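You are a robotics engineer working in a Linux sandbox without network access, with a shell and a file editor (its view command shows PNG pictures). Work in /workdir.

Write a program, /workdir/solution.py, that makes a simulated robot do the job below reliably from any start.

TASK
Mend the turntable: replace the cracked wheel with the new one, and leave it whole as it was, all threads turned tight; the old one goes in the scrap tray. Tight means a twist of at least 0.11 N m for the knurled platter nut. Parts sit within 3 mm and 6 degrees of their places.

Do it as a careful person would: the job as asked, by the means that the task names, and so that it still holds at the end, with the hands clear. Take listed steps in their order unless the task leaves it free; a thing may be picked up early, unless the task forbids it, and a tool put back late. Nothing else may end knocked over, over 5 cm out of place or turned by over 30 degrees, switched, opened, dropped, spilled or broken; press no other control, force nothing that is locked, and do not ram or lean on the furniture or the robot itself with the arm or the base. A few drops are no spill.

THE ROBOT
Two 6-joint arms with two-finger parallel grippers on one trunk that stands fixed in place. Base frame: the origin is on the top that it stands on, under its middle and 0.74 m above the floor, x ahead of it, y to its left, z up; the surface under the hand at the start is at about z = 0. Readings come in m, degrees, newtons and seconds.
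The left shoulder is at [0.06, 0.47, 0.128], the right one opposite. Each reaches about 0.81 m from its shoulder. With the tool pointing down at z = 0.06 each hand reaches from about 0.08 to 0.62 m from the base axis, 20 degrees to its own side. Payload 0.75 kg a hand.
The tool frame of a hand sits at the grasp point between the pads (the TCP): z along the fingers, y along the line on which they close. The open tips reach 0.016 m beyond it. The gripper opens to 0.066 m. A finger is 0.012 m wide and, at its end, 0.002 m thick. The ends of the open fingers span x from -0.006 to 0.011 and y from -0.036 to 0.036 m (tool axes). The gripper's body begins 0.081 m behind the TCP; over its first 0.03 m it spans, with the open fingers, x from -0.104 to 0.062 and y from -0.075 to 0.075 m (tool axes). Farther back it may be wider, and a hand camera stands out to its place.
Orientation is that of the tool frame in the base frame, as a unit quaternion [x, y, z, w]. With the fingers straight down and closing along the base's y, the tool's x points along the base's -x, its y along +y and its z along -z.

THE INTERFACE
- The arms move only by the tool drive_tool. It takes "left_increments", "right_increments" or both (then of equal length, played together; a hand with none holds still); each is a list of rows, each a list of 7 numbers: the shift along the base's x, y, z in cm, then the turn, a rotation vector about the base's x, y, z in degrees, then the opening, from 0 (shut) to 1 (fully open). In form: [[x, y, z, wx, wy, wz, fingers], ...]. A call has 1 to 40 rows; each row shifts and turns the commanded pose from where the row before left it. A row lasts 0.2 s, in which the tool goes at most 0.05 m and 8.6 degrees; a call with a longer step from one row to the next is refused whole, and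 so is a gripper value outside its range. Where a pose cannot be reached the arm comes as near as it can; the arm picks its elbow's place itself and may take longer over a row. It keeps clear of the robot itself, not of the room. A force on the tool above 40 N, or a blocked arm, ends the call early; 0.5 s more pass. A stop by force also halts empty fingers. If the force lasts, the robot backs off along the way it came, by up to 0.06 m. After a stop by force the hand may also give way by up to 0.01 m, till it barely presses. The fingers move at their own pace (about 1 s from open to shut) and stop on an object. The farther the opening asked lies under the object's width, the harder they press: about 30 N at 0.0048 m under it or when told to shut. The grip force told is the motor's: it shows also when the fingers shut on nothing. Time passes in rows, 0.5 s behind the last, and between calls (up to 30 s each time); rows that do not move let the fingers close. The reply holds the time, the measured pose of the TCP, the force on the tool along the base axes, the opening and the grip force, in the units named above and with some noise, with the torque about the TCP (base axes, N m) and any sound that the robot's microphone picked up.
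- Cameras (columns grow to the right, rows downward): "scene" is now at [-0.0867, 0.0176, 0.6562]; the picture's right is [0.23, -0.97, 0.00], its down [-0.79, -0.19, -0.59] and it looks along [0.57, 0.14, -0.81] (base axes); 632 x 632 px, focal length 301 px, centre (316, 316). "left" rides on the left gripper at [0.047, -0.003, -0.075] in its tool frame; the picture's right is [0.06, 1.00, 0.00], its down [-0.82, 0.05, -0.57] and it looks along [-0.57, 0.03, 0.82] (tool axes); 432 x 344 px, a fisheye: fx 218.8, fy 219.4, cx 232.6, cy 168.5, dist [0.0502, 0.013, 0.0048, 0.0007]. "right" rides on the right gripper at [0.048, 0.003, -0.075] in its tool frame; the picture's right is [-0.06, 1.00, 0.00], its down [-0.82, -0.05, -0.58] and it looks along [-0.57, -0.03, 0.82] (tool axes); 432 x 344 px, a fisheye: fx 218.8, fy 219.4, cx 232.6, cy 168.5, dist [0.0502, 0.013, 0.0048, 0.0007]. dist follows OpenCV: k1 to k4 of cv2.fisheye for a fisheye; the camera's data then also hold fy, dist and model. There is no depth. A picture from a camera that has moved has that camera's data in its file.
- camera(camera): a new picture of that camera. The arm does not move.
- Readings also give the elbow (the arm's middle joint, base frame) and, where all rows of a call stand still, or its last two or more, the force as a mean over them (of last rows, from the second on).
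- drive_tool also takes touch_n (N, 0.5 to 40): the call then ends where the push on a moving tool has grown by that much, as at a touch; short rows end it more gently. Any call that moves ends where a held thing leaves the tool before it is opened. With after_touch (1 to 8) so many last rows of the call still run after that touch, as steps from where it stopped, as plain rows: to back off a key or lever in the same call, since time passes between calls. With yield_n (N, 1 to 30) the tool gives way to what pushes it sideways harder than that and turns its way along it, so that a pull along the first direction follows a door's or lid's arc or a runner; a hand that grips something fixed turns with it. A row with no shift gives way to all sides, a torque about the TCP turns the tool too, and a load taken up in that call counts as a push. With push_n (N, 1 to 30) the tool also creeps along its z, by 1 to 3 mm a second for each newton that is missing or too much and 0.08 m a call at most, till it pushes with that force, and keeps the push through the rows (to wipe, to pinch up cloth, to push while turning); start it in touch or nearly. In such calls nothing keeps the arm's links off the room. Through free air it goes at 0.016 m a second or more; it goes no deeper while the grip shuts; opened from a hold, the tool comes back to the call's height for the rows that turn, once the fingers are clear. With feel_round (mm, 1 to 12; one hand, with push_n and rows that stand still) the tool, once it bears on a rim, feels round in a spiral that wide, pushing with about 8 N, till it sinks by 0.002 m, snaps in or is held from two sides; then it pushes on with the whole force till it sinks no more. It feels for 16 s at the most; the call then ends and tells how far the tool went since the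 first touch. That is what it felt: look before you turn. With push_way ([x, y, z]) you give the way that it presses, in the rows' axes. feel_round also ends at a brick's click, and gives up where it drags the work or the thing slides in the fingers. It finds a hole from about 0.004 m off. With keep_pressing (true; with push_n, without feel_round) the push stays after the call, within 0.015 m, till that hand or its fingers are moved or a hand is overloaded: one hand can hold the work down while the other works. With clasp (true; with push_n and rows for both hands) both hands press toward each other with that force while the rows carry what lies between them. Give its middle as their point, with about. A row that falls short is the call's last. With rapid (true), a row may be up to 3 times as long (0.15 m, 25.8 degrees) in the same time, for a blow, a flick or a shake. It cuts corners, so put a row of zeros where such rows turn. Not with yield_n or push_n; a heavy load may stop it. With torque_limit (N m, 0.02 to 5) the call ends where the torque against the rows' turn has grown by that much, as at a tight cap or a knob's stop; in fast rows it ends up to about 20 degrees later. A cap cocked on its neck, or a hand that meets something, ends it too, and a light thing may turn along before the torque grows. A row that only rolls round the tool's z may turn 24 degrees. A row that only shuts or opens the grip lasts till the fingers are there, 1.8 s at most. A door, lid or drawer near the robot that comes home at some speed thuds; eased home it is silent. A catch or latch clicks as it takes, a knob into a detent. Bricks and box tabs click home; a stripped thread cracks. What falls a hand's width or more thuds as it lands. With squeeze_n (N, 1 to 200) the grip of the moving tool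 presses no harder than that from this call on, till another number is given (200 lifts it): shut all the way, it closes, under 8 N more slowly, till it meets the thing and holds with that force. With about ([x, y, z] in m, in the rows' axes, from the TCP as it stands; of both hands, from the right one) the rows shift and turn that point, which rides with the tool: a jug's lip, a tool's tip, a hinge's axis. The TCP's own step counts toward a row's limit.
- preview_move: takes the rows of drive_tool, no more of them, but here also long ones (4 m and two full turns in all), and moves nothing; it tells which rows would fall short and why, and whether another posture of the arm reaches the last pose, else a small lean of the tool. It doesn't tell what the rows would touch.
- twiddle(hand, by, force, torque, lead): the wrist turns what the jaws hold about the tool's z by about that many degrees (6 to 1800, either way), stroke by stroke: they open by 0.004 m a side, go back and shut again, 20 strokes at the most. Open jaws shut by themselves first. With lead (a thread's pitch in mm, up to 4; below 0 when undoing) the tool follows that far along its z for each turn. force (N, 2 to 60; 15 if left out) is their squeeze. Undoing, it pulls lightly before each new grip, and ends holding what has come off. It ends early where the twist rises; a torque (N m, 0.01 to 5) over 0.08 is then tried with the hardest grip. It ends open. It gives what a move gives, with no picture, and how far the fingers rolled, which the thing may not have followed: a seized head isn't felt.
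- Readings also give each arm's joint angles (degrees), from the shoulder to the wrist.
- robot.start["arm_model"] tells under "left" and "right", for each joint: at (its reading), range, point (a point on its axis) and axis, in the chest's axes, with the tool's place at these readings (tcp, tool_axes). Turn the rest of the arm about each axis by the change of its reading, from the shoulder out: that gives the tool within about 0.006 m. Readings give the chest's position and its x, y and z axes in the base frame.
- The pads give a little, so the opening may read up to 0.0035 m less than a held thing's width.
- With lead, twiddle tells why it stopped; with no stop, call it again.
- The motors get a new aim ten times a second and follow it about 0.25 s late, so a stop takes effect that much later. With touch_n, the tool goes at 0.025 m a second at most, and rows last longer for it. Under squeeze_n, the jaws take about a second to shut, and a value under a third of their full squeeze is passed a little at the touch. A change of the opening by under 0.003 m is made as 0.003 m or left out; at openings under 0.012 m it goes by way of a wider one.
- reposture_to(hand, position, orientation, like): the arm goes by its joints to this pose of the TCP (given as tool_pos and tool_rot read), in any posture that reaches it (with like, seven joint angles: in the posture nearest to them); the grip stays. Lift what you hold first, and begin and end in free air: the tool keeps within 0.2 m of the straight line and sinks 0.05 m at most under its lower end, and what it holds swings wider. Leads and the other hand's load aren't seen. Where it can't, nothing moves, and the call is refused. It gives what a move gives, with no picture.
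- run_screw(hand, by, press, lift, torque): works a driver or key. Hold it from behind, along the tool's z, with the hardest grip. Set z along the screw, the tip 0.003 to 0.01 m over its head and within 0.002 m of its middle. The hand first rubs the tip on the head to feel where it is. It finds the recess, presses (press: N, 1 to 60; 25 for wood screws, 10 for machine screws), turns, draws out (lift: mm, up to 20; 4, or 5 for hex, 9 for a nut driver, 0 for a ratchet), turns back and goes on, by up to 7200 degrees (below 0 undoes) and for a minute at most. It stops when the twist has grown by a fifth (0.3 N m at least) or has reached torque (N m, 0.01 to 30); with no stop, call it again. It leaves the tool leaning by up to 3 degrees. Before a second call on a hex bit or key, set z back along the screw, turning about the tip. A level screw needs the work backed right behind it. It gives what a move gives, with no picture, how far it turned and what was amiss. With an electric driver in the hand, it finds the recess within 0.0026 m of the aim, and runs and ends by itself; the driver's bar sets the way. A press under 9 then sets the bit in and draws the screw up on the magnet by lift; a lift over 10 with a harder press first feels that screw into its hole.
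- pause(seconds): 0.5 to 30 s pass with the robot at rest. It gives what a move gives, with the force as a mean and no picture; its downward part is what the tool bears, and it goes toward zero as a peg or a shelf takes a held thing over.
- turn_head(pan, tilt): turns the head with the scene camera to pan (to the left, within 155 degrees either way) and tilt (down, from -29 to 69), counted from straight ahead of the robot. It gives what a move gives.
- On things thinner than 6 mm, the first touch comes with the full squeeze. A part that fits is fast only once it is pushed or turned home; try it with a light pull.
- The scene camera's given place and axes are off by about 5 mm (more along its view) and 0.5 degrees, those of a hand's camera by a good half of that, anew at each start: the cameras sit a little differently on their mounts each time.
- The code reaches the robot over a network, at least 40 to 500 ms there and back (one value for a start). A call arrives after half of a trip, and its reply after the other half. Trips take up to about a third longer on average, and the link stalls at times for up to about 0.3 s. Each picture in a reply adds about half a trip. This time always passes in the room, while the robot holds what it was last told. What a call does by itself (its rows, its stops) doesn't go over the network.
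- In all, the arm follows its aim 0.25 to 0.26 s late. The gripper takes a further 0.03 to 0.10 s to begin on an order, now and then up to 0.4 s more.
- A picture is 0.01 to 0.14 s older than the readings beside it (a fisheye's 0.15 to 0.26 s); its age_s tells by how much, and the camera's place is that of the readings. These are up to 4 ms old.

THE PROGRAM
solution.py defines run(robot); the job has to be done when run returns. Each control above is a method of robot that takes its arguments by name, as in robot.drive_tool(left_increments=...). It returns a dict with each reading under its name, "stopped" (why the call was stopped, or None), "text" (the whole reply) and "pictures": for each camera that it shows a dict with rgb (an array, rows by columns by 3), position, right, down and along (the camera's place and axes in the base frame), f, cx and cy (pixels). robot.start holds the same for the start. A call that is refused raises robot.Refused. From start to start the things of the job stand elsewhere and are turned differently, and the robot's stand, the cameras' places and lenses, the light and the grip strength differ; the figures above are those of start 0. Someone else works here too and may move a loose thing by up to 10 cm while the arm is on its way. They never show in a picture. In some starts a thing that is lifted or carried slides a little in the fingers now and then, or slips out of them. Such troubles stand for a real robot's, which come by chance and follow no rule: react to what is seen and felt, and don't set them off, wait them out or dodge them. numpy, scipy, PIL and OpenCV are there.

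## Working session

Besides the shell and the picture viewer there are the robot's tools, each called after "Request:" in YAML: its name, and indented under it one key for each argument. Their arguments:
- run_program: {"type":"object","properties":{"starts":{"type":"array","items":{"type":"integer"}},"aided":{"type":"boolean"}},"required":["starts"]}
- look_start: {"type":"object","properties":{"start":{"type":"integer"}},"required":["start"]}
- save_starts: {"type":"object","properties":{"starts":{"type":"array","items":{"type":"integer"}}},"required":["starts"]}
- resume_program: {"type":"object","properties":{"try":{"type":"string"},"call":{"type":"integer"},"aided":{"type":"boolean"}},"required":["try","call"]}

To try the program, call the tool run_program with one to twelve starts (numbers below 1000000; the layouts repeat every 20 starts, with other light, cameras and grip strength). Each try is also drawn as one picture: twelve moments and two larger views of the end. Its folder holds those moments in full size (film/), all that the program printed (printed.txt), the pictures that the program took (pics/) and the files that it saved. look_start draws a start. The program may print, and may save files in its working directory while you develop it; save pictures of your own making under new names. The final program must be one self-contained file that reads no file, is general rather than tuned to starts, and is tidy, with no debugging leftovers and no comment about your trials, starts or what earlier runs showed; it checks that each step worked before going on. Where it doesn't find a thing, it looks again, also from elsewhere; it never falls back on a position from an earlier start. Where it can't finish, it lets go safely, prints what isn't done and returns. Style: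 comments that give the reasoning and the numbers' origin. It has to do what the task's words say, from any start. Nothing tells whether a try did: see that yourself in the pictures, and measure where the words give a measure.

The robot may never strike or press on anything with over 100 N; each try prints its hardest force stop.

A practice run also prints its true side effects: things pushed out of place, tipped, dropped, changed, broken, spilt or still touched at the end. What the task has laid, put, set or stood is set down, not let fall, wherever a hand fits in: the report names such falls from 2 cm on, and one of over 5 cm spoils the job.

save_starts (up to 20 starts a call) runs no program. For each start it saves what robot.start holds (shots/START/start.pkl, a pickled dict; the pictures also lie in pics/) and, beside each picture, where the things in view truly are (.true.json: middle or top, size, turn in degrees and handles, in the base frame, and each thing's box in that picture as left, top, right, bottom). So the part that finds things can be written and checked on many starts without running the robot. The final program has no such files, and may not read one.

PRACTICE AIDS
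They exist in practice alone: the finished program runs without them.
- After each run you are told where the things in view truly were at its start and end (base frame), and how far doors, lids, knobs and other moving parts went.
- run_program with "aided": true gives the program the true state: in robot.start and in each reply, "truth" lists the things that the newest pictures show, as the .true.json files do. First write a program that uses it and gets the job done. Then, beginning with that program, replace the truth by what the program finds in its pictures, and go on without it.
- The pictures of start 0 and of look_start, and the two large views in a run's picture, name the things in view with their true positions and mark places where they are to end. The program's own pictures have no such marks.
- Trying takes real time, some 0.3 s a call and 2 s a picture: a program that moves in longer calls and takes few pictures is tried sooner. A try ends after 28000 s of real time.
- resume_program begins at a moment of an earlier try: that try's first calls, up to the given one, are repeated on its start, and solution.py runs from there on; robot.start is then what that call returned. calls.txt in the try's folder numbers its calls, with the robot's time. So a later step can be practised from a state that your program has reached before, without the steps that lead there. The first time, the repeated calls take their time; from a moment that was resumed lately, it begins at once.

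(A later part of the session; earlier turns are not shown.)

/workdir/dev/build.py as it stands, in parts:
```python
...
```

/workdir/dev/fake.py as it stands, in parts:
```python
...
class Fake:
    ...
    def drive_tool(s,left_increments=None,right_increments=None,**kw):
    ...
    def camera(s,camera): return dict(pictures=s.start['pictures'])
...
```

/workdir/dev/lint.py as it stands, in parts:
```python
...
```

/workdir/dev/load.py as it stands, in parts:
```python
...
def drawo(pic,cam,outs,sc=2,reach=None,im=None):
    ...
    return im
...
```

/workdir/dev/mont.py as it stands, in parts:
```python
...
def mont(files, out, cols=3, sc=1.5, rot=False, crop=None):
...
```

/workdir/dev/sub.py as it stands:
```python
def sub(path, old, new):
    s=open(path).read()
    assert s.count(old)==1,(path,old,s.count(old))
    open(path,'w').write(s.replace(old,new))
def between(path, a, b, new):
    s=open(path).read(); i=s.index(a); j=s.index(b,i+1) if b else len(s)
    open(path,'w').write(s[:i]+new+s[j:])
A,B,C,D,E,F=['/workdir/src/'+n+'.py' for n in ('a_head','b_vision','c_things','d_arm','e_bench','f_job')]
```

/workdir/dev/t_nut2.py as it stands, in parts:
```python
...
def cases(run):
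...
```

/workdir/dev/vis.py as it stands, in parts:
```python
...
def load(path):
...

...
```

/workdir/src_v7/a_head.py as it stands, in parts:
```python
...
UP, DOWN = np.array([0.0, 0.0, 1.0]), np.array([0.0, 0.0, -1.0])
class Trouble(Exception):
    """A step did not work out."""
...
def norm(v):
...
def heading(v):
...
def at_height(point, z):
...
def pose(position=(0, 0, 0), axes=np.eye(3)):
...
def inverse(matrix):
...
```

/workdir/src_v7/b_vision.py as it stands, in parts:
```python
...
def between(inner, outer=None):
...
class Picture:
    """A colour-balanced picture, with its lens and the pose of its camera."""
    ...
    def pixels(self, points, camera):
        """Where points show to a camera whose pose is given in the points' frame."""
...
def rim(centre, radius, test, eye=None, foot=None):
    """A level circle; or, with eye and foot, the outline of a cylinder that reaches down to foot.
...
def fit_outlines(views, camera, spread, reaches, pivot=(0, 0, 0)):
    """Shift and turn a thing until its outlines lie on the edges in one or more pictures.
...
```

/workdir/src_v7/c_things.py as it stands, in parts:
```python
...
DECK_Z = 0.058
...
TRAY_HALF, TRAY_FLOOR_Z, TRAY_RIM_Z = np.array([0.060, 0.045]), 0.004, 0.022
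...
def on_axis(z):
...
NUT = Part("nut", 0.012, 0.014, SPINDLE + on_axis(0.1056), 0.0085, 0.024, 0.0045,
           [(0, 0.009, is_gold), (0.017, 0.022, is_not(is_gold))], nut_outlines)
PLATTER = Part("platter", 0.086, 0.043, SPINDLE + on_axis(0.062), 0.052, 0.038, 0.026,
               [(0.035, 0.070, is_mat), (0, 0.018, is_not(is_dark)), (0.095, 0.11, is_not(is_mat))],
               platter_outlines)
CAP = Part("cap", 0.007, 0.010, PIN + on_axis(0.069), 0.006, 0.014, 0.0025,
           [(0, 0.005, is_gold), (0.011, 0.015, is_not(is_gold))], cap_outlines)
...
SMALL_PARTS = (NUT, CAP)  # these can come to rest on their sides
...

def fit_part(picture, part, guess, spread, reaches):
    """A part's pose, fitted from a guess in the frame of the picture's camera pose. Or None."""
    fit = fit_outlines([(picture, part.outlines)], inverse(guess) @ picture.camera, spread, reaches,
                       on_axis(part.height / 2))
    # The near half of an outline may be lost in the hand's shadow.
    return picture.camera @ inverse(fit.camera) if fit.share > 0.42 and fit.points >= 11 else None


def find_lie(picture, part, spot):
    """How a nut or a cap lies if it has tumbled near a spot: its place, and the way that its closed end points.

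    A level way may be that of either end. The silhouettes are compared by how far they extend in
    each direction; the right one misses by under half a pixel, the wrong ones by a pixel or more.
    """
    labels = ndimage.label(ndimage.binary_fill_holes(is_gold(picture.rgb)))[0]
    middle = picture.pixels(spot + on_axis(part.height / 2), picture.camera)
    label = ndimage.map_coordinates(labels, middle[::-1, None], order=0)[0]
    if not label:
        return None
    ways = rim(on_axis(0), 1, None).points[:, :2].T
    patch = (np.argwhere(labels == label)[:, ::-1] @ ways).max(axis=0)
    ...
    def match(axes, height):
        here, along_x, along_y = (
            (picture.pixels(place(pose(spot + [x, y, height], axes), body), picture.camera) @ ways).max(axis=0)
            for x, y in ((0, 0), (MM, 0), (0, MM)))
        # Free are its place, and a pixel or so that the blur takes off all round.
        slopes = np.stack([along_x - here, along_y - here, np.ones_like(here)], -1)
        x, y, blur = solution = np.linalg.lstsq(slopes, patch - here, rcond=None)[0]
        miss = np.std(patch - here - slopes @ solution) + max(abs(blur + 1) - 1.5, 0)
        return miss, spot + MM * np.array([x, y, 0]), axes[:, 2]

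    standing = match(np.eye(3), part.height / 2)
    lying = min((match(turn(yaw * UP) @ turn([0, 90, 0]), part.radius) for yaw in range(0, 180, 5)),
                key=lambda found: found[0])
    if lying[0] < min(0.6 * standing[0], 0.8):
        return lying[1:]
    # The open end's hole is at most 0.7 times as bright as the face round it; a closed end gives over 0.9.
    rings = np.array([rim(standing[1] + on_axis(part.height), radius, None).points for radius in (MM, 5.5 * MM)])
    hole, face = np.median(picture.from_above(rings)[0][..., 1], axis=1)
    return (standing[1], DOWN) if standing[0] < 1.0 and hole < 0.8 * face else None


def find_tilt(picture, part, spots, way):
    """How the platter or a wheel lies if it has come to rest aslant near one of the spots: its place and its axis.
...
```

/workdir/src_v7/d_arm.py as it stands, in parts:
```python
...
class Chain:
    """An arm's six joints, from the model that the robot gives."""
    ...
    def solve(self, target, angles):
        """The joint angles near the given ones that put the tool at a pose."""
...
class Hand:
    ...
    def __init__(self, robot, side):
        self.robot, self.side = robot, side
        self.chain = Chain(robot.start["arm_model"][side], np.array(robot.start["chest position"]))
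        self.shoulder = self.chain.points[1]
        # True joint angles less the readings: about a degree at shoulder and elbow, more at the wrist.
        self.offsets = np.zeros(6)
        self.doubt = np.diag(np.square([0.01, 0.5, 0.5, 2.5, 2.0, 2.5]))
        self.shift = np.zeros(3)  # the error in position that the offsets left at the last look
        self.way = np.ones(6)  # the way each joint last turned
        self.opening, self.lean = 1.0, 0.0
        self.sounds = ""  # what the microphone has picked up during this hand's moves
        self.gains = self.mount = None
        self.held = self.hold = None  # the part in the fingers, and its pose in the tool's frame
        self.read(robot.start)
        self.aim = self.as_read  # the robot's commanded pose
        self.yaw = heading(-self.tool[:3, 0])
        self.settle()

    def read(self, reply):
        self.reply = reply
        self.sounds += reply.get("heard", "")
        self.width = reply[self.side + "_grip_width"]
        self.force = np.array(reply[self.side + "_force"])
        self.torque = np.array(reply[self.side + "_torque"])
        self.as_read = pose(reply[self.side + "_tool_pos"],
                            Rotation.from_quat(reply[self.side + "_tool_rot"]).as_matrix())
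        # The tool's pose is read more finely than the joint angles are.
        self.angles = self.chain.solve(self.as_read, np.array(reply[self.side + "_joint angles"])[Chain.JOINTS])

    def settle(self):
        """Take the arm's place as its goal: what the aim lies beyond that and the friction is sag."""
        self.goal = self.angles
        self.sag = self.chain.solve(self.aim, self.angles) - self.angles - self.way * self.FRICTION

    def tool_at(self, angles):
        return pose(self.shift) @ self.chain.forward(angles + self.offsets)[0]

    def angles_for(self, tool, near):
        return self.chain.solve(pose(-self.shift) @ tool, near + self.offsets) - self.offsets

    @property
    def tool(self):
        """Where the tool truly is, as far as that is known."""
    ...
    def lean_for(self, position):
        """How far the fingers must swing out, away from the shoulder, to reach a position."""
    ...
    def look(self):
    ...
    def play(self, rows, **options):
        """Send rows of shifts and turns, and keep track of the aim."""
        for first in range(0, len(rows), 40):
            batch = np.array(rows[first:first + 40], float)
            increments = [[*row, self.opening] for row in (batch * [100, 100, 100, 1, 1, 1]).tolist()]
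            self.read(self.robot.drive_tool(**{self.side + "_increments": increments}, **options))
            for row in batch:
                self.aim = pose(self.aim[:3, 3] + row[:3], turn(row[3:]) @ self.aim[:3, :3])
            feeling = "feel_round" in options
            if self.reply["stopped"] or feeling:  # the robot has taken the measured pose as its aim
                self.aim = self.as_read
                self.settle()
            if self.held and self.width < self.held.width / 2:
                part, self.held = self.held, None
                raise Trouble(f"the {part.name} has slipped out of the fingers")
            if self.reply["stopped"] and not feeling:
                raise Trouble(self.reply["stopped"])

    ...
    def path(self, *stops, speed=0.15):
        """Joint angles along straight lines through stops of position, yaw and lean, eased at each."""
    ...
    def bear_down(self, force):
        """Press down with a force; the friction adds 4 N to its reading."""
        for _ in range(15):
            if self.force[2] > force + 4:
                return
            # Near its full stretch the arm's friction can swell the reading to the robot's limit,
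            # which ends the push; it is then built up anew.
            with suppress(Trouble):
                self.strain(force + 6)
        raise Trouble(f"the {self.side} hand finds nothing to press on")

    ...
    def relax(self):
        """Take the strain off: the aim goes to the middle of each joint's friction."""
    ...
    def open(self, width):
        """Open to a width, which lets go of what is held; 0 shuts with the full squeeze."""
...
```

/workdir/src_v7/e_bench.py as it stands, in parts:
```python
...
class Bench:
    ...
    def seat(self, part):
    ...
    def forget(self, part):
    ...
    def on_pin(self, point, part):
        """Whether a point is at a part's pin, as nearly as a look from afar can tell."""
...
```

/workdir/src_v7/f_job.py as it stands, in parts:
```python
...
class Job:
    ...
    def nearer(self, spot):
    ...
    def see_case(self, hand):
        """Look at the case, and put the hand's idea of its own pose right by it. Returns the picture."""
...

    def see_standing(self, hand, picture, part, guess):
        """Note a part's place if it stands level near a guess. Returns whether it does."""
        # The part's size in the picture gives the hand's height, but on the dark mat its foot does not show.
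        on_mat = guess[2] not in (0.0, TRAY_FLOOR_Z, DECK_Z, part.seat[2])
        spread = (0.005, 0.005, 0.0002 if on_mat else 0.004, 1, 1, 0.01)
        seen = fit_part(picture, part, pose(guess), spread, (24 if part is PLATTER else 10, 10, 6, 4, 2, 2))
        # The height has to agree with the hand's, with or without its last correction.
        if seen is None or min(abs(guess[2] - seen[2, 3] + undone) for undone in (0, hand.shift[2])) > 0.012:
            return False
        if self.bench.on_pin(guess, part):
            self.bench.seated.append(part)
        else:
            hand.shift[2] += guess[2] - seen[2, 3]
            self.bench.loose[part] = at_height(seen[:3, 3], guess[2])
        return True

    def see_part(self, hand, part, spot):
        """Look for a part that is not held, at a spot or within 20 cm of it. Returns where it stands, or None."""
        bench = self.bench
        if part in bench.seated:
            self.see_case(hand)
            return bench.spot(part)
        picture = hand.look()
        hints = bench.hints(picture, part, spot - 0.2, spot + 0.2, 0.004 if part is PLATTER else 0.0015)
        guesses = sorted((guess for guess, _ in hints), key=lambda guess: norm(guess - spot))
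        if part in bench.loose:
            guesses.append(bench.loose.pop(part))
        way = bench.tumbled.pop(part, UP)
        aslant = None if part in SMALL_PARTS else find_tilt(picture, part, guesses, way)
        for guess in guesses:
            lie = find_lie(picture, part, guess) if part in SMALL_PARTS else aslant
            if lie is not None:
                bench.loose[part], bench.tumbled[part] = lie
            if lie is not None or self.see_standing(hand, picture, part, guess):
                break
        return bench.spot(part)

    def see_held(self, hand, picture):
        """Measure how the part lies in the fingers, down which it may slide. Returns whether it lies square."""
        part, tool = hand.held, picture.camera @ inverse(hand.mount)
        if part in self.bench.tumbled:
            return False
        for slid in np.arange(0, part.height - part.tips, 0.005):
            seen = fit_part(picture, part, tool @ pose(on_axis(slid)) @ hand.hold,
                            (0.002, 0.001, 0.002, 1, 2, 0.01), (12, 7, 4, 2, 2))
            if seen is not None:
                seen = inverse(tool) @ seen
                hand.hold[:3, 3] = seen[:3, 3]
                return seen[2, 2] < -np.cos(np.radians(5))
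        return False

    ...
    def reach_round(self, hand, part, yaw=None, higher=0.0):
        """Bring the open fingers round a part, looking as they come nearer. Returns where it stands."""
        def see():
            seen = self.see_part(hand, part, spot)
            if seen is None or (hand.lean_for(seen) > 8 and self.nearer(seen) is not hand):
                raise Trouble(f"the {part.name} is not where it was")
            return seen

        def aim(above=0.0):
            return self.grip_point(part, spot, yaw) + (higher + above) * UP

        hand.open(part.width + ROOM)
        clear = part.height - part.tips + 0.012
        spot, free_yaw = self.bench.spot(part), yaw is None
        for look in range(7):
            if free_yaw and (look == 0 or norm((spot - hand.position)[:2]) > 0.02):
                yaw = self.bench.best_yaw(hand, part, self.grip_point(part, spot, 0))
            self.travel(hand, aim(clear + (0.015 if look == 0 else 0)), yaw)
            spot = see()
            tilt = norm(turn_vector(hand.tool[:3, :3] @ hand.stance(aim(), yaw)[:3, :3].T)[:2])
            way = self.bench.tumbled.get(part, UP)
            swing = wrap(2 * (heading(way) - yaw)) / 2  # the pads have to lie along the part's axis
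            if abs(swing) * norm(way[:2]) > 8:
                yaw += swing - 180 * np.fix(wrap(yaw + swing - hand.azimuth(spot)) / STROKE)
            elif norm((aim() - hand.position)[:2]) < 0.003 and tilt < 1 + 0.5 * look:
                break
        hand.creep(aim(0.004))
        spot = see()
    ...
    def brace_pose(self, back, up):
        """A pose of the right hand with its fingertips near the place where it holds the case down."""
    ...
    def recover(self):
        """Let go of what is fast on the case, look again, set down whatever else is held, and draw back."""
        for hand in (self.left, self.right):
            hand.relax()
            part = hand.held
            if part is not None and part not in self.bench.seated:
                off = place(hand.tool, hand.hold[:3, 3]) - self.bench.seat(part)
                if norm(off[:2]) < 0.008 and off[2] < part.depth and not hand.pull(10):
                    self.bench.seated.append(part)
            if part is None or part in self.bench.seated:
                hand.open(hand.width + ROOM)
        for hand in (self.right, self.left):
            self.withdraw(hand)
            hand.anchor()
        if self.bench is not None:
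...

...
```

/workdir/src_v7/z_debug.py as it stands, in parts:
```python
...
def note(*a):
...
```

```bash
cd /workdir && cat > dev/t_nut3.py <<'EOF'
exec(open('/workdir/dev/t_nut2.py').read().split("if __name__")[0])
C=pickle.load(open('/tmp/nutcases.pkl','rb'))
for c in C:
    p=Picture.__new__(Picture); p.__dict__.update(c['pic']); c['pic']=p
ims=[]
for c in C:
    if c['z'] in(.024,.086) and not 45<c['t']<135:
        part=NUT if c['part']=='nut' else CAP; p=c['pic']; r=[]
        top=lambda eye:[rim(on_axis(0.0138 if part is NUT else .0087),0.0113 if part is NUT else .00675,between(is_gold))]
        for o in (part.outlines,top):
            f=fit_outlines([(p,o)],inverse(pose(c['g']))@p.camera,(.005,.005,.0002,1,1,.01),(10,10,6,4,2,2),on_axis(part.height/2))
            r+=[f.points,round(f.share,2),np.round(((p.camera@inverse(f.camera))[:2,3]-c['g'][:2])*1000,1)]
            if c['run'][-4:]=='3302' and c['n'] in (80,116):
                im=drawo(p,f.camera,o(f.camera[:3,3]),5,2); u=(p.pixels(c['g'],p.camera)*5).astype(int); ims.append(im[u[1]-200:u[1]+200,u[0]-200:u[0]+200])
        print(c['run'],c['n'],c['part'],c['t'],int(c['ok']),round(c['d']*1000),*r)
mont(ims,'/workdir/pics/m.png',4,1)
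EOF
python3 dev/t_nut3.py
```

```text
025_start2001 77 nut 180.0 1 189 22 0.59 [-0.  0.] 23 0.62 [-0.5  0.8]
025_start2001 81 nut 180.0 1 137 18 0.49 [-0.  0.] 16 0.43 [0.1 1.2]
025_start2001 83 nut 180.0 1 107 22 0.59 [ 0. -0.] 26 0.7 [0.  0.3]
025_start2001 429 nut 179.0 1 138 30 0.81 [ 0. -0.] 20 0.54 [-0.1 -0. ]
025_start2001 431 nut 179.0 1 108 35 0.95 [-0. -0.] 22 0.59 [-0.2  0. ]
025_start2409 78 nut 180.0 1 201 21 0.57 [-0. -0.] 37 1.0 [-0.2  0.1]
025_start2409 82 nut 180.0 1 141 20 0.54 [-0.  0.] 20 0.54 [-0.6  0.3]
025_start2409 86 nut 180.0 1 109 20 0.54 [ 0. -0.] 28 0.76 [-0.1  0.3]
025_start2612 77 nut 178.0 1 198 25 0.68 [0. 0.] 26 0.7 [-0.2  0.3]
025_start2612 81 nut 178.0 1 142 20 0.54 [0. 0.] 26 0.7 [-0.4 -0.1]
025_start2612 83 nut 178.0 1 111 20 0.54 [-0.  0.] 28 0.76 [-0.1  0.2]
025_start2612 412 nut 179.0 1 142 27 0.73 [0.5 0. ] 14 0.38 [0.4 0.2]
025_start2612 416 nut 179.0 1 127 34 0.92 [-0.2 -0. ] 22 0.59 [-0.5 -0.1]
025_start2612 418 nut 179.0 1 111 34 0.92 [-0.2 -0. ] 22 0.59 [-0.5  0. ]
025_start2714 511 nut 138.0 1 138 27 0.73 [0.2 0.7] 20 0.54 [0.1 0.9]
025_start2714 514 nut 138.0 1 127 33 0.89 [-0.1 -0.6] 23 0.62 [-0.3 -1.2]
025_start2714 517 nut 138.0 1 112 35 0.95 [-0.  -0.2] 21 0.57 [-0.1 -0.5]
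025_start2714 538 nut 179.0 1 144 19 0.51 [-0. -0.] 19 0.51 [-0. -0.]
025_start2714 541 nut 179.0 0 130 14 0.38 [-0.4  0.3] 14 0.38 [-0.4  0.3]
025_start2714 554 nut 179.0 1 283 35 0.95 [ 0. -0.] 29 0.78 [-0.2  0.4]
025_start2714 558 nut 179.0 1 141 35 0.95 [ 0.2 -0. ] 22 0.59 [0.1 0.1]
025_start2714 561 nut 179.0 1 128 33 0.89 [-0.  0.] 20 0.54 [-0.1  0.1]
025_start2714 564 nut 179.0 1 111 35 0.95 [-0.2  0. ] 24 0.65 [-0.4  0.1]
025_start3302 422 nut 135.0 1 136 25 0.68 [-0.2  0.8] 21 0.57 [-0.4  0.9]
025_start3302 425 nut 135.0 1 128 31 0.84 [ 0.1 -0.6] 23 0.62 [ 0.4 -1. ]
025_start3302 427 nut 135.0 1 113 36 0.97 [-0.   0.1] 24 0.65 [0. 0.]
025_start3708 77 nut 180.0 1 196 21 0.57 [-0.1 -0. ] 37 1.0 [-0.1  0.2]
025_start3708 81 nut 180.0 1 142 23 0.62 [-0. -0.] 24 0.65 [-0.6 -0.1]
025_start3708 83 nut 180.0 1 111 19 0.51 [ 0. -0.] 23 0.62 [-0.3 -0.2]
025_start3708 538 nut 179.0 1 144 21 0.57 [ 0. -0.] 21 0.57 [ 0. -0.]
025_start3708 544 nut 179.0 0 112 14 0.38 [0.3 0.9] 14 0.38 [0.3 0.9]
029_start2612 77 nut 180.0 1 200 20 0.54 [ 0.7 -0.4] 32 0.86 [ 0.3 -0.2]
029_start2612 81 nut 180.0 1 142 19 0.51 [-0. -0.] 17 0.46 [-0.4  0.9]
029_start2612 83 nut 180.0 1 112 21 0.57 [ 0. -0.] 26 0.7 [-0.   0.4]
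029_start3302 76 nut 0.0 1 197 16 0.43 [0.  0.1] 26 0.7 [-2.6  2.3]
029_start3302 80 nut 0.0 0 142 14 0.38 [-1.7 -0.5] 19 0.51 [-1.3  3.1]
029_start3302 93 nut 0.0 0 196 11 0.3 [-2.3  1.3] 27 0.73 [-2.9  2.2]
029_start3302 110 nut 0.0 1 189 18 0.49 [-0. -0.] 10 0.27 [0.5 1.9]
029_start3302 114 nut 0.0 1 143 16 0.43 [ 0. -0.] 18 0.49 [0.5 3.5]
029_start3302 116 nut 0.0 0 112 10 0.27 [ 0.1 -1.1] 14 0.38 [0.5 3.7]
029_start3302 129 nut 0.0 1 196 17 0.46 [-0. -0.] 25 0.68 [-3.   2.9]
029_start3302 133 nut 0.0 1 142 15 0.41 [-0.  -0.1] 21 0.57 [0.6 3.3]
029_start3302 136 nut 0.0 0 112 12 0.32 [ 0.3 -1.3] 17 0.46 [0.8 3.8]
029_start3302 149 nut 0.0 1 195 19 0.51 [-0.  0.] 25 0.68 [-0.3  0.7]
029_start3302 153 nut 0.0 1 144 16 0.43 [ 0. -0.] 19 0.51 [0.3 3.7]
029_start3302 155 nut 0.0 0 112 12 0.32 [-0.5 -0.9] 18 0.49 [0.2 4. ]
029_start4015 79 nut 178.0 1 192 24 0.65 [-1.1  0.8] 36 0.97 [-1.4  1.1]
029_start4015 83 nut 178.0 1 140 21 0.57 [ 0. -0.] 33 0.89 [-0.3  0. ]
029_start4015 86 nut 178.0 1 109 21 0.57 [0. 0.] 30 0.81 [-0.   0.2]
```

View /workdir/pics/m.png

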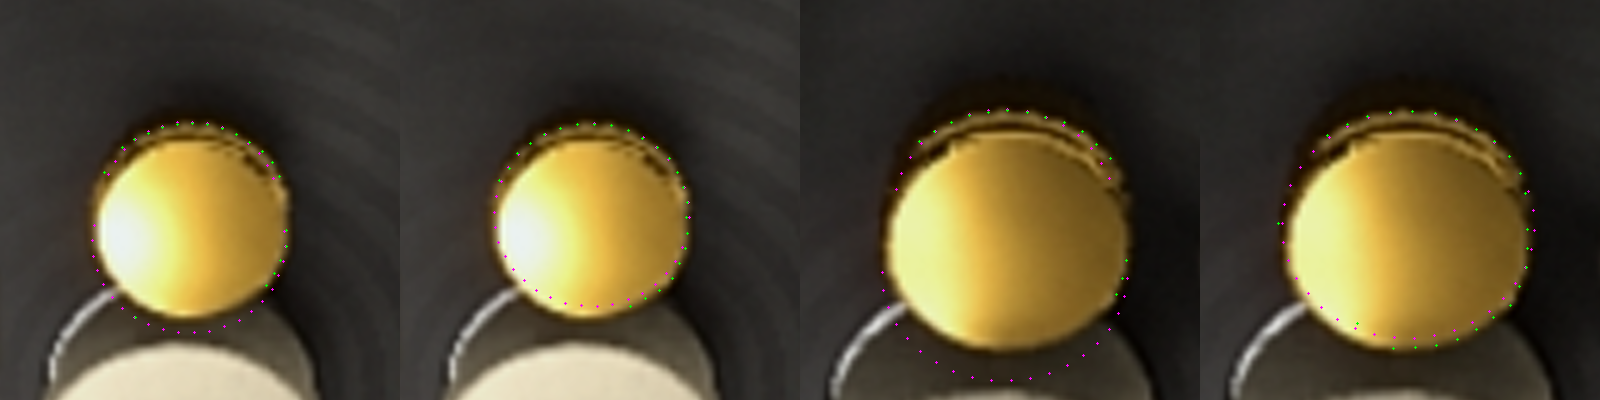

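```bash
cd /workdir && cat > /tmp/e.py <<'EOF'
import sys; sys.path.insert(0,'/workdir/dev')
from sub import *
sub(C,'''def fit_part(picture, part, guess, spread, reaches):
    """A part's pose, fitted from a guess in the frame of the picture's camera pose. Or None."""
''','''def fit_part(picture, part, guess, spread, reaches, share=0.42):
    """A part's pose, fitted from a guess in the frame of the picture's camera pose. Or None.

    Under half of the outline is enough, for its near half may be lost in the hand's shadow.
    """
''')
sub(C,'''    # The near half of an outline may be lost in the hand's shadow.
    return picture.camera @ inverse(fit.camera) if fit.share > 0.42 and fit.points >= 11 else None
''','''    return picture.camera @ inverse(fit.camera) if fit.share > share and fit.points >= 10 else None
''')
sub(C,'''each direction; the right one misses by under half a pixel, the wrong ones by a pixel or more.''',
'''each direction; the right one misses by a pixel at most, the wrong ones by about twice as much.''')
sub(C,'''        # Free are its place, and a pixel or so that the blur takes off all round.''','''        # Free are its place, and up to 3 pixels that blur and shade take off all round.''')
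sub(C,'''max(abs(blur + 1) - 1.5, 0)''','''max(abs(blur + 1.4) - 1.8, 0)''')
sub(C,'''min(0.6 * standing[0], 0.8)''','''min(0.6 * standing[0], 1.2)''')
between(F,'    def see_standing','    def see_held','''    def see_standing(self, hand, picture, part, guess):
        """Note a part's place if it stands level near a guess. Returns whether it does."""
        bench = self.bench
        # The part's size in the picture gives the hand's height, but on the dark mat only its top shows.
        on_mat = guess[2] not in (0.0, TRAY_FLOOR_Z, DECK_Z, part.seat[2])
        seen = fit_part(picture, part, pose(guess), (0.005, 0.005, 0.0002 if on_mat else 0.004, 1, 1, 0.01),
                        (24 if part is PLATTER else 10, 10, 6, 4, 2, 2), 0.25 if on_mat else 0.42)
        # The height has to agree with the hand's, with or without its last correction.
        if seen is None or min(abs(guess[2] - seen[2, 3] + undone) for undone in (0, hand.shift[2])) > 0.012:
            return False
        bench.forget(part)
        bench.tumbled.pop(part, None)
        if bench.on_pin(guess, part):
            bench.seated.append(part)
        else:
            hand.shift[2] += guess[2] - seen[2, 3]
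            bench.loose[part] = at_height(seen[:3, 3], guess[2])
        return True

    def see_part(self, hand, part, spot):
        """Look for a part that is not held, at a spot or within 20 cm of it. Returns where it stands, or None."""
        bench = self.bench
        if part in bench.seated:
            self.see_case(hand)
            return bench.spot(part)
        picture = hand.look()
        hints = bench.hints(picture, part, spot - 0.2, spot + 0.2, 0.004 if part is PLATTER else 0.0015)
        guesses = sorted((guess for guess, _ in hints), key=lambda guess: norm(guess - spot))
        if part in bench.loose:
            guesses.append(bench.loose[part])
        aslant = None if part in SMALL_PARTS else find_tilt(picture, part, guesses, bench.tumbled.get(part, UP))
        for guess in guesses:
            lie = find_lie(picture, part, guess) if part in SMALL_PARTS else aslant
            if lie is not None:
                bench.loose[part], bench.tumbled[part] = lie
            if lie is not None or self.see_standing(hand, picture, part, guess):
                return bench.spot(part)
        return None

''')
sub(F,'''        def see():
            seen = self.see_part(hand, part, spot)
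            if seen is None or (hand.lean_for(seen) > 8 and self.nearer(seen) is not hand):
                raise Trouble(f"the {part.name} is not where it was")
            return seen

''','')
sub(F,'''            spot = see()
            tilt =''','''            spot = self.see_part(hand, part, spot)
            if spot is None:
                self.bench.forget(part)
            if spot is None or (hand.lean_for(spot) > 8 and self.nearer(spot) is not hand):
                raise Trouble(f"the {part.name} is not where it was")
            tilt =''')
sub(F,'''        spot = see()
        if norm(''','''        seen = self.see_part(hand, part, spot)
        spot = spot if seen is None else seen  # so near, the fingers may shade it; the grip will tell
        if norm(''')
# stops
sub(D,'''        # The tool's pose is read more finely than the joint angles are.
        self.angles = self.chain.solve(self.as_read, np.array(reply[self.side + "_joint angles"])[Chain.JOINTS])
''','''        self.angles = np.array(reply[self.side + "_joint angles"])[Chain.JOINTS]
        # The tool's pose is read more finely than the angles are; only a straight arm's lies beyond the model.
        with suppress(Trouble):
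            self.angles = self.chain.solve(self.as_read, self.angles)
''')
sub(D,'''        self.read(robot.start)
        self.aim = self.as_read  # the robot's commanded pose
        self.yaw = heading(-self.tool[:3, 0])
        self.settle()
''','''        self.sag = np.zeros(6)
        self.restart(robot.start)
        self.yaw = heading(-self.tool[:3, 0])
''')
sub(D,'''    def settle(self):
        """Take the arm's place as its goal: what the aim lies beyond that and the friction is sag."""
        self.goal = self.angles
        self.sag = self.chain.solve(self.aim, self.angles) - self.angles - self.way * self.FRICTION
''','''    def settle(self):
        """Take the arm's place as its goal: what the aim lies beyond that and the friction is sag."""
        self.goal = self.angles
        with suppress(Trouble):
            self.sag = self.chain.solve(self.aim, self.angles) - self.angles - self.way * self.FRICTION

    def restart(self, reply):
        """At the start and after a stop, the robot's commanded pose, the aim, is the measured one."""
        self.read(reply)
        self.aim = self.as_read
        self.settle()
''')
sub(D,'''            if self.reply["stopped"] or feeling:  # the robot has taken the measured pose as its aim
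                self.aim = self.as_read
                self.settle()
''','''            if self.reply["stopped"] or feeling:
                self.restart(self.reply)
''')
sub(D,'''            if self.force[2] > force + 4:
                return
            # Near its full stretch the arm's friction can swell the reading to the robot's limit,
            # which ends the push; it is then built up anew.
''','''            # Near its full stretch the arm's friction can swell the reading along the arm. It has to stay
            # well under the robot's limit of 40 N, which ends the push; that is then built up anew.
            if self.force[2] > force + 4 and norm(self.force) < 32:
                return
''')
sub(F,'''        for hand in (self.left, self.right):
            hand.relax()
            part = hand.held
''','''        last = max((hand.reply for hand in self.hands), key=lambda reply: reply["time"])
        for hand in self.hands:
            if last.get("stopped"):  # the hand at rest may be the one that was overloaded and has backed off
                hand.restart(last)
        for hand in self.hands:
            hand.relax()
            part = hand.held
''')
EOF
python3 /tmp/e.py && python3 dev/lint.py && cat > dev/t_nut4.py <<'EOF'
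exec(open('/workdir/dev/t_nut2.py').read().split("if __name__")[0])
from collections import Counter
def one(run):
    try: C=cases(run)
    except Exception: return []
    out=[]
    for c in C:
        r=find_lie(c['pic'],NUT if c['part']=='nut' else CAP,c['g'])
        got='up' if r is None else 'down' if r[1] is DOWN else 'side'
        true='up' if c['t']<20 else 'down' if c['t']>160 else 'side' if 70<c['t']<110 else 'other'
        out.append((true,got,run,c['n'],c['part'],c['z']))
    return out
if __name__=='__main__':
    runs=[r for r in sorted(os.listdir('/workdir/runs')) if '018'<=r[:3]<='029']
    with mp.Pool(2) as pool: res=sum(pool.map(one,runs),[])
    print(Counter(r[:2] for r in res))
    for r in res:
        if r[0]!=r[1] and r[0]!='other': print(*r)
EOF
python3 dev/t_nut4.py
```

```text
unused ['_', '__init__', 'run']
deck_outlines {'eye'}
tray_outlines {'eye'}
long [] 1759
Counter({('up', 'up'): 401, ('side', 'side'): 74, ('down', 'up'): 51, ('down', 'down'): 46, ('side', 'up'): 9, ('other', 'down'): 5, ('down', 'side'): 4, ('other', 'up'): 2})
down side 020_start2409 76 nut 0.086
down up 020_start2409 80 nut 0.086
down up 020_start2409 84 nut 0.086
down up 020_start2409 88 nut 0.086
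down up 020_start2409 91 nut 0.086
down up 020_start2409 104 nut 0.086
down up 020_start2409 107 nut 0.086
down up 020_start2409 109 nut 0.086
down up 020_start2409 122 nut 0.086
down up 020_start2409 125 nut 0.086
down up 020_start2409 128 nut 0.086
down up 020_start3505 82 nut 0.086
down up 020_start3505 85 nut 0.086
down up 020_start3708 77 nut 0.086
down up 020_start3708 81 nut 0.086
down up 020_start3708 84 nut 0.086
down up 020_start3708 86 nut 0.086
side up 020_start3708 193 cap 0.058
down up 020_start3913 80 nut 0.086
down up 020_start3913 83 nut 0.086
down up 020_start3913 85 nut 0.086
down side 020_start3913 98 nut 0.086
down up 020_start3913 103 nut 0.086
down up 020_start3913 106 nut 0.086
down up 020_start3913 110 nut 0.086
down up 020_start3913 124 nut 0.086
down up 020_start3913 127 nut 0.086
down up 020_start3913 129 nut 0.086
side up 020_start4015 133 cap 0.058
down up 025_start2001 77 nut 0.086
down up 025_start2001 81 nut 0.086
down up 025_start2001 83 nut 0.086
down up 025_start2409 78 nut 0.086
down up 025_start2409 82 nut 0.086
down up 025_start2409 86 nut 0.086
down up 025_start2409 450 nut 0
down up 025_start2409 453 nut 0
down up 025_start2409 456 nut 0
down up 025_start2612 445 nut 0
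down up 025_start2714 538 nut 0.024
down up 025_start2714 541 nut 0.024
down up 025_start2714 586 nut 0
down up 025_start2714 588 nut 0
down up 025_start3302 448 nut 0
down up 025_start3302 451 nut 0
down up 025_start3302 454 nut 0
down side 025_start3708 77 nut 0.086
down up 025_start3708 81 nut 0.086
down up 025_start3708 83 nut 0.086
down up 025_start3708 479 nut 0
down up 025_start3708 538 nut 0.024
down up 025_start3708 544 nut 0.024
side up 025_start4015 77 nut 0
side up 025_start4015 82 nut 0
side up 029_start2001 77 nut 0.058
side up 029_start2001 99 nut 0.058
side up 029_start2001 121 nut 0.058
side up 029_start2001 143 nut 0.058
down side 029_start2612 77 nut 0.086
down up 029_start2612 81 nut 0.086
down up 029_start2612 83 nut 0.086
side up 029_start3913 428 nut 0
down up 029_start4015 83 nut 0.086
down up 029_start4015 86 nut 0.086
```

```bash
cd /workdir && cat > dev/x_stop.py <<'EOF'
# dev only: begin in the middle of the braced pull, right after a stop
_steps = Job.steps
def steps2(job):
    if not hasattr(job, 'x'):
        job.x = 1; s = dict(job.robot.robot.start); s['stopped'] = s.get('stopped') or 'x'
        note('START', s['right_joint angles'], s['right_tool_pos'], s['stopped'])
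        job.left.read(s); job.left.held = CAP; job.left.hold = inverse(job.left.tool) @ pose(job.bench.seat(CAP))
        job.left.opening = job.right.opening = 0.0
        job.left.yaw = heading(-job.left.tool[:3, 0])
        _, job.right.yaw, job.right.lean = job.brace_pose(0, 0)
        job.recover()
    return _steps(job)
Job.steps = steps2
EOF
python3 dev/build.py -s runs/029_start2612/state_3.pkl -l 4 -x dev/x_stop.py
```

```text
resume at call 126
```

Request:
resume_program:
  try: "runs/029_start2612"
  call: 178
  aided: true

```text
start 2612: the program ran to its end; ended at 467 s after 80 calls; force stops 1, the hardest at 40 N; side effects: none; picture: runs/030_start2612/film.png
truly, at the start (base frame, m): turntable case middle [0.274, 0.234, 0.057], turned -123.0 degrees; new wheel middle [0.145, -0.079, 0.004], turned 171.0 degrees; platter middle [0.288, 0.256, 0.084], turned -123.0 degrees; knurled platter nut middle [0.288, 0.256, 0.113], turned -123.0 degrees; scrap tray top [0.27, -0.024, 0.004], turned -11.0 degrees; service leaflet middle [0.587, 0.222, 0.133], turned -94.0 degrees
truly, at the end (base frame, m): turntable case middle [0.274, 0.234, 0.057], turned -123.0 degrees; new wheel middle [0.145, -0.079, 0.004], turned 171.0 degrees; platter middle [0.382, 0.581, 0.022], turned -62.0 degrees; wheel cap middle [0.364, 0.277, 0.063], turned 88.0 degrees; knurled platter nut middle [0.32, 0.466, 0.007], turned 128.0 degrees; cracked wheel middle [0.269, 0.312, 0.065], turned -123.0 degrees; scrap tray top [0.27, -0.024, 0.004], turned -11.0 degrees; service leaflet middle [0.587, 0.222, 0.133], turned -94.0 degrees; scrap tray middle [0.27, -0.024, 0.011], turned -11.0 degrees
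END 206
```

Request:
resume_program:
  try: "runs/029_start2612"
  call: 181
  aided: true

```text
start 2612: the program ran to its end; ended at 476 s after 86 calls; force stops 1, the hardest at 40 N; side effects: none; picture: runs/031_start2612/film.png
truly, at the start (base frame, m): turntable case middle [0.274, 0.234, 0.057], turned -123.0 degrees; new wheel middle [0.145, -0.079, 0.004], turned 171.0 degrees; platter middle [0.288, 0.256, 0.084], turned -123.0 degrees; knurled platter nut middle [0.288, 0.256, 0.113], turned -123.0 degrees; scrap tray top [0.27, -0.024, 0.004], turned -11.0 degrees; service leaflet middle [0.587, 0.222, 0.133], turned -94.0 degrees
truly, at the end (base frame, m): turntable case middle [0.274, 0.234, 0.057], turned -123.0 degrees; new wheel middle [0.145, -0.079, 0.004], turned 171.0 degrees; platter middle [0.382, 0.581, 0.022], turned -62.0 degrees; wheel cap middle [0.366, 0.278, 0.063], turned 87.0 degrees; knurled platter nut middle [0.32, 0.466, 0.007], turned 128.0 degrees; cracked wheel middle [0.269, 0.312, 0.065], turned -123.0 degrees; scrap tray top [0.27, -0.024, 0.004], turned -11.0 degrees; service leaflet middle [0.587, 0.222, 0.133], turned -94.0 degrees; scrap tray middle [0.27, -0.024, 0.011], turned -11.0 degrees
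END 212
```

```bash
cd /workdir; for r in 030 031; do echo "### $r"; head -16 runs/${r}_start2612/trace.txt | sed -E 's/_run_code\///; s/ +/ /g; s/\[ /[/g; s/ \]/]/g; s/, /,/g' | cut -c1-150; grep -E "bear_down|TROUBLE|L pull" runs/${r}_start2612/trace.txt | sed -E 's/ +/ /g' | cut -c1-130; done
```

```text
### 030
START [74.8,56.3,0.0,33.1,1.8,57.1,-2.9] [0.2364,0.2002,0.0815] stopped in row 3 (right hand): the force on the tool passed its limit at 40 N (the rea
 -- recover
 127 309.7 L _recover/recover/relax n=3 p=[272.9 311.8 88.6] F=[-2.6,1.0,7.8] Tz=0.05 w=12.6 q6=112.5 ['stops so far: 1,the hardest at 40 N']
 128 310.8 L _recover/recover/open n=1 p=[272.4 312.4 87.] F=[-0.6,-0.6,1.4] Tz=0.03 w=28.6 q6=112.3 ['stops so far: 1,the hardest at 40 N']
 129 312.1 R _recover/recover/relax n=3 p=[239.3 201. 80.] F=[0.4,3.6,1.2] Tz=0.0 w=0.0 q6=-3.1 ['stops so far: 1,the hardest at 40 N']
 130 313.9 R _recover/recover/open n=1 p=[239.3 201. 81.7] F=[2.1,8.2,2.1] Tz=-0.02 w=16.0 q6=-3.1 ['stops so far: 1,the hardest at 40 N']
 131 321.3 R recover/withdraw/go n=33 p=[315.4 -472.1 236.3] F=[-4.4,0.3,-4.5] Tz=-0.01 w=16.0 q6=0.8 ['stops so far: 1,the hardest at 40 N']
 132 322.2 R _recover/recover/anchor n=0 p=[312.8 -473.4 226.] F=[-1.0,0.5,3.0] Tz=-0.04 w=16.0 q6=0.4 ['stops so far: 1,the hardest at 40 N']
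 133 329.9 L recover/withdraw/go n=35 p=[305.6 472.7 222.4] F=[-3.4,0.8,-3.4] Tz=-0.02 w=28.6 q6=-1.8 ['stops so far: 1,the hardest at 40 N']
 134 330.9 L _recover/recover/anchor n=0 p=[305.8 474.7 220.9] F=[2.5,0.5,3.0] Tz=0.0 w=28.6 q6=-1.8 ['stops so far: 1,the hardest at 40 N']
 135 cam scene _recover/recover/overview
 TRUTH turntable case (0.274,0.234,0.057) -123.0 0
 TRUTH new wheel (0.145,-0.079,0.004) 171.0 0
 TRUTH platter (0.382,0.581,0.022) -62.0 0
 TRUTH wheel cap (0.269,0.312,0.074) -123.0 0
 TRUTH knurled platter nut (0.32,0.466,0.007) 128.0 180
 147 353.7 L pull_cap/pull/strain n=4 p=[269.7 309.6 88.6] F=[-3.7, 1.3, -2.9] Tz=-0.05 w=12.8 q6=-162.2 ['stops so far: 1, the ha
 148 355.2 L pull_cap/pull/strain n=4 p=[269.8 309.6 88.6] F=[0.1, -0.2, -10.4] Tz=-0.01 w=12.8 q6=-162.2 ['stops so far: 1, the h
 149 356.7 L pull_cap/pull/strain n=4 p=[269.8 309.7 88.7] F=[-1.4, 0.3, -15.3] Tz=0.01 w=12.8 q6=-162.2 ['stops so far: 1, the ha
 151 360.6 L pull_cap/pull/relax n=3 p=[269.7 309.5 88.5] F=[0.7, -1.3, 2.8] Tz=0.03 w=12.8 q6=-161.9 ['stops so far: 1, the harde
 156 374.9 L pull_cap_braced/withdraw/go n=40 p=[301.9 474.2 227.2] F=[-2.7, 1.1, -3.1] Tz=-0.04 w=29.8 q6=-4.7 ['stops so far: 1,
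 157 376.4 L pull_cap_braced/withdraw/go n=4 p=[302.6 477. 228.2] F=[-4.5, 0.2, -3.7] Tz=-0.05 w=29.8 q6=-1.2 ['stops so far: 1, t
 162 388.5 L pull_cap_braced/reach_round/open n=1 p=[302.6 477. 228.2] F=[-3.1, 0.5, -2.8] Tz=-0.02 w=29.8 q6=-1.2 ['stops so far:
 166 400.1 L pull_cap_braced/reach_round/creep n=6 p=[273.5 311.9 94.3] F=[0.4, -1.0, 3.1] Tz=0.06 w=29.8 q6=111.0 ['stops so far:
 167 401.2 L pull_cap_braced/reach_round/creep n=2 p=[272.4 312.4 92.6] F=[0.7, 0.2, 4.1] Tz=0.01 w=29.8 q6=111.0 ['stops so far: 
 169 402.9 L pull_cap_braced/reach_round/creep n=2 p=[272.3 312.5 88.6] F=[-0.2, -0.1, 3.2] Tz=0.06 w=29.8 q6=111.0 ['stops so far
 170 404.1 L pull_cap_braced/reach_round/creep n=2 p=[272.7 312.1 87.5] F=[-0.7, 1.4, 1.9] Tz=0.05 w=29.8 q6=111.0 ['stops so far:
 171 405.4 L pull_cap_braced/grip/open n=1 p=[272.8 312. 87.5] F=[-1.5, 1.3, 5.1] Tz=0.02 w=12.7 q6=111.3 ['stops so far: 1, the h
 180 418.5 R pull_cap_braced/bear_down/strain n=4 p=[241.3 195.4 78.8] F=[-3.9, -12.7, 12.1] Tz=0.0 w=0.0 q6=-3.1 ['stops so far: 
 181 420.0 R pull_cap_braced/bear_down/strain n=4 p=[240.8 194.1 78.7] F=[-1.8, -6.9, 17.4] Tz=0.03 w=0.0 q6=-3.1 ['stops so far: 
 182 421.5 R pull_cap_braced/bear_down/strain n=4 p=[240.5 192.4 78.8] F=[0.6, 2.7, 27.0] Tz=-0.01 w=0.0 q6=-3.1 ['stops so far: 1
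 183 423.1 L pull_cap/pull/strain n=4 p=[272.9 312.2 87.3] F=[-2.1, 0.7, -4.0] Tz=0.1 w=12.6 q6=111.5 ['stops so far: 1, the harde
 184 424.6 L pull_cap/pull/strain n=4 p=[272.9 312.2 87.4] F=[0.7, -0.9, -9.2] Tz=0.12 w=12.6 q6=111.6 ['stops so far: 1, the hard
 185 426.1 L pull_cap/pull/strain n=4 p=[273. 312.2 87.5] F=[1.3, -0.9, -19.3] Tz=0.04 w=12.7 q6=111.3 ['stops so far: 1, the hard
 186 427.6 L pull_cap/pull/strain n=4 p=[283.7 304.3 105.3] F=[1.4, -2.0, -1.5] Tz=0.06 w=12.7 q6=111.0 ['heard: pop', 'stops so f
 187 429.5 L pull_cap/pull/go n=6 p=[272.5 313.3 97.5] F=[3.3, -4.3, 0.5] Tz=0.02 w=12.7 q6=110.0 ['stops so far: 1, the hardest a
### 031
START [74.7,60.1,0.0,13.4,1.7,62.4,-2.8] [0.2439,0.2225,0.1681] x
 -- recover
 127 313.6 L _recover/recover/relax n=3 p=[272.7 311.7 89.] F=[-0.7,-0.4,-0.4] Tz=0.07 w=12.6 q6=112.0 ['stops so far: 1,the hardest at 40 N']
 128 314.7 L _recover/recover/open n=1 p=[272.7 311.8 89.] F=[-0.2,0.1,-0.1] Tz=-0.05 w=28.6 q6=112.0 ['stops so far: 1,the hardest at 40 N']
 129 316.1 R _recover/recover/relax n=3 p=[245.2 223.4 169.] F=[-1.2,-1.3,2.0] Tz=0.07 w=0.0 q6=-2.6 ['stops so far: 1,the hardest at 40 N']
 130 317.2 R _recover/recover/open n=1 p=[245.5 223.4 168.6] F=[-1.6,-3.5,1.7] Tz=-0.01 w=16.0 q6=-2.8 ['stops so far: 1,the hardest at 40 N']
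 131 324.1 R recover/withdraw/go n=31 p=[315. -471.7 237.1] F=[-3.9,0.6,-3.4] Tz=-0.04 w=16.0 q6=0.6 ['stops so far: 1,the hardest at 40 N']
 132 325.0 R _recover/recover/anchor n=0 p=[315. -473.1 228.9] F=[-0.3,1.0,2.2] Tz=-0.02 w=16.0 q6=0.4 ['stops so far: 1,the hardest at 40 N']
 133 332.9 L recover/withdraw/go n=35 p=[307.6 471.7 226.6] F=[-4.0,-0.1,-2.9] Tz=0.01 w=28.6 q6=-1.9 ['stops so far: 1,the hardest at 40 N']
 134 333.9 L _recover/recover/anchor n=0 p=[306.4 474.5 219.4] F=[4.9,0.7,2.9] Tz=-0.01 w=28.6 q6=-1.6 ['stops so far: 1,the hardest at 40 N']
 135 cam scene _recover/recover/overview
 TRUTH turntable case (0.274,0.234,0.057) -123.0 0
 TRUTH new wheel (0.145,-0.079,0.004) 171.0 0
 TRUTH platter (0.382,0.581,0.022) -62.0 0
 TRUTH wheel cap (0.269,0.312,0.074) -123.0 0
 TRUTH knurled platter nut (0.32,0.466,0.007) 128.0 180
 149 359.1 L pull_cap/pull/strain n=4 p=[269.2 309.8 87.7] F=[-1.5, 1.9, -1.7] Tz=0.01 w=12.8 q6=-161.4 ['stops so far: 1, the har
 150 360.7 L pull_cap/pull/strain n=4 p=[269.2 309.9 87.9] F=[-0.7, 0.1, -16.1] Tz=-0.03 w=12.8 q6=-161.7 ['stops so far: 1, the h
 152 364.4 L pull_cap/pull/relax n=3 p=[269.1 309.8 87.8] F=[2.8, -3.0, -6.4] Tz=0.06 w=12.8 q6=-161.8 ['stops so far: 1, the hard
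 157 378.7 L pull_cap_braced/withdraw/go n=40 p=[301.7 476.9 225.9] F=[-3.7, 0.8, -3.9] Tz=-0.03 w=29.8 q6=-4.1 ['stops so far: 1,
 158 380.3 L pull_cap_braced/withdraw/go n=4 p=[301.8 479.3 226.7] F=[-3.2, 0.3, -2.9] Tz=0.01 w=29.8 q6=-0.8 ['stops so far: 1, t
 165 396.0 L pull_cap_braced/reach_round/open n=1 p=[301.9 479.3 226.7] F=[-3.7, 0.3, -2.8] Tz=-0.04 w=29.8 q6=-0.8 ['stops so far
 169 407.4 L pull_cap_braced/reach_round/creep n=7 p=[272.1 313.2 92.4] F=[-0.5, -1.0, 1.8] Tz=0.03 w=29.8 q6=111.3 ['stops so far
 170 408.5 L pull_cap_braced/reach_round/creep n=2 p=[272.7 312.6 91.4] F=[0.7, -1.4, 3.2] Tz=0.04 w=29.8 q6=111.3 ['stops so far:
 172 410.2 L pull_cap_braced/reach_round/creep n=2 p=[272.5 312.7 89.4] F=[-1.0, 0.1, 2.0] Tz=0.0 w=29.8 q6=111.3 ['stops so far: 
 173 411.4 L pull_cap_braced/reach_round/creep n=2 p=[273. 312.2 89.1] F=[-0.9, -0.3, 2.5] Tz=0.04 w=29.8 q6=111.2 ['stops so far:
 174 412.7 L pull_cap_braced/grip/open n=1 p=[272.7 312.2 88.6] F=[-1.5, 0.5, 6.0] Tz=0.01 w=12.7 q6=111.1 ['stops so far: 1, the 
 186 429.2 R pull_cap_braced/bear_down/strain n=4 p=[242.3 199.8 78.6] F=[1.3, 3.6, 18.4] Tz=-0.01 w=0.0 q6=-3.2 ['stops so far: 1
 187 430.7 R pull_cap_braced/bear_down/strain n=4 p=[242.2 199.7 78.5] F=[1.7, 9.2, 26.4] Tz=0.0 w=0.0 q6=-3.2 ['stops so far: 1, 
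 188 432.3 L pull_cap/pull/strain n=4 p=[272.6 312.3 88.3] F=[-2.0, 1.4, -8.3] Tz=0.08 w=12.6 q6=111.3 ['stops so far: 1, the hard
 189 433.8 L pull_cap/pull/strain n=4 p=[273.3 312. 90.1] F=[-3.3, 2.3, -5.5] Tz=-0.06 w=12.7 q6=111.4 ['heard: pop', 'stops so fa
 190 435.3 L pull_cap/pull/strain n=4 p=[277.6 307.9 98.1] F=[1.5, -0.4, -4.4] Tz=0.04 w=12.7 q6=111.6 ['stops so far: 1, the hard
 191 436.8 L pull_cap/pull/go n=4 p=[273.7 312.3 100.7] F=[3.9, -3.4, -1.2] Tz=-0.04 w=12.6 q6=109.5 ['stops so far: 1, the hardes
```

```bash
cd /workdir && cp -r src src_v8 && cat > solution.py <<'EOF'
def run(robot):
    def show(t, r): print(t, r['stopped'], 'L', r['left_tool_pos'], r['left_force'], 'R', r['right_tool_pos'], r['right_force'])
    show('pause', robot.pause(seconds=1))
    for i in range(6):
        r = robot.drive_tool(left_increments=[[0, 0, -0.3, 0, 0, 0, 0]] * 5); show('push', r)
        if r['stopped']: break
    show('pause', robot.pause(seconds=1))
    show('up', robot.drive_tool(right_increments=[[0, 0, 0.5, 0, 0, 0, 0]] * 4))
EOF
```

```text
(no output)
```

Request:
resume_program:
  try: "runs/029_start2612"
  call: 176
  aided: true

```text
start 2612: the program ran to its end; ended at 312 s after 4 calls; force stops 1, the hardest at 48 N; side effects: singles worn is still touched; singles clip is still touched; picture: runs/032_start2612/film.png
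truly, at the start (base frame, m): turntable case middle [0.274, 0.234, 0.057], turned -123.0 degrees; new wheel middle [0.145, -0.079, 0.004], turned 171.0 degrees; platter middle [0.288, 0.256, 0.084], turned -123.0 degrees; knurled platter nut middle [0.288, 0.256, 0.113], turned -123.0 degrees; scrap tray top [0.27, -0.024, 0.004], turned -11.0 degrees; service leaflet middle [0.587, 0.222, 0.133], turned -94.0 degrees
truly, at the end (base frame, m): turntable case middle [0.274, 0.234, 0.057], turned -123.0 degrees; new wheel middle [0.145, -0.079, 0.004], turned 171.0 degrees; platter middle [0.382, 0.581, 0.022], turned -62.0 degrees; knurled platter nut middle [0.32, 0.466, 0.007], turned 128.0 degrees; cracked wheel middle [0.269, 0.312, 0.065], turned -123.0 degrees; scrap tray top [0.27, -0.024, 0.004], turned -11.0 degrees; scrap tray middle [0.27, -0.024, 0.011], turned -11.0 degrees; service leaflet middle [0.587, 0.222, 0.133], turned -94.0 degrees
pause None L [0.2729, 0.312, 0.0887] [-0.2, 0.5, 1.1] R [0.2388, 0.1996, 0.0786] [-1.4, -3.9, 21.5]
push stopped in row 5 (left hand): the force on the tool passed its limit at 48 N (the readings are from after the stop); the commanded pose is now the measured one L [0.2723, 0.3119, 0.0861] [-0.6, 0.3, 6.3] R [0.2391, 0.1996, 0.0805] [-3.9, -12.7, -1.6]
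pause None L [0.2723, 0.3119, 0.0861] [0.7, 0.1, 5.6] R [0.2391, 0.1997, 0.0807] [-1.6, -6.3, -0.7]
up None L [0.2723, 0.3119, 0.0861] [-0.3, -0.3, 4.6] R [0.2392, 0.1998, 0.1036] [-3.9, -14.5, -1.4]
```

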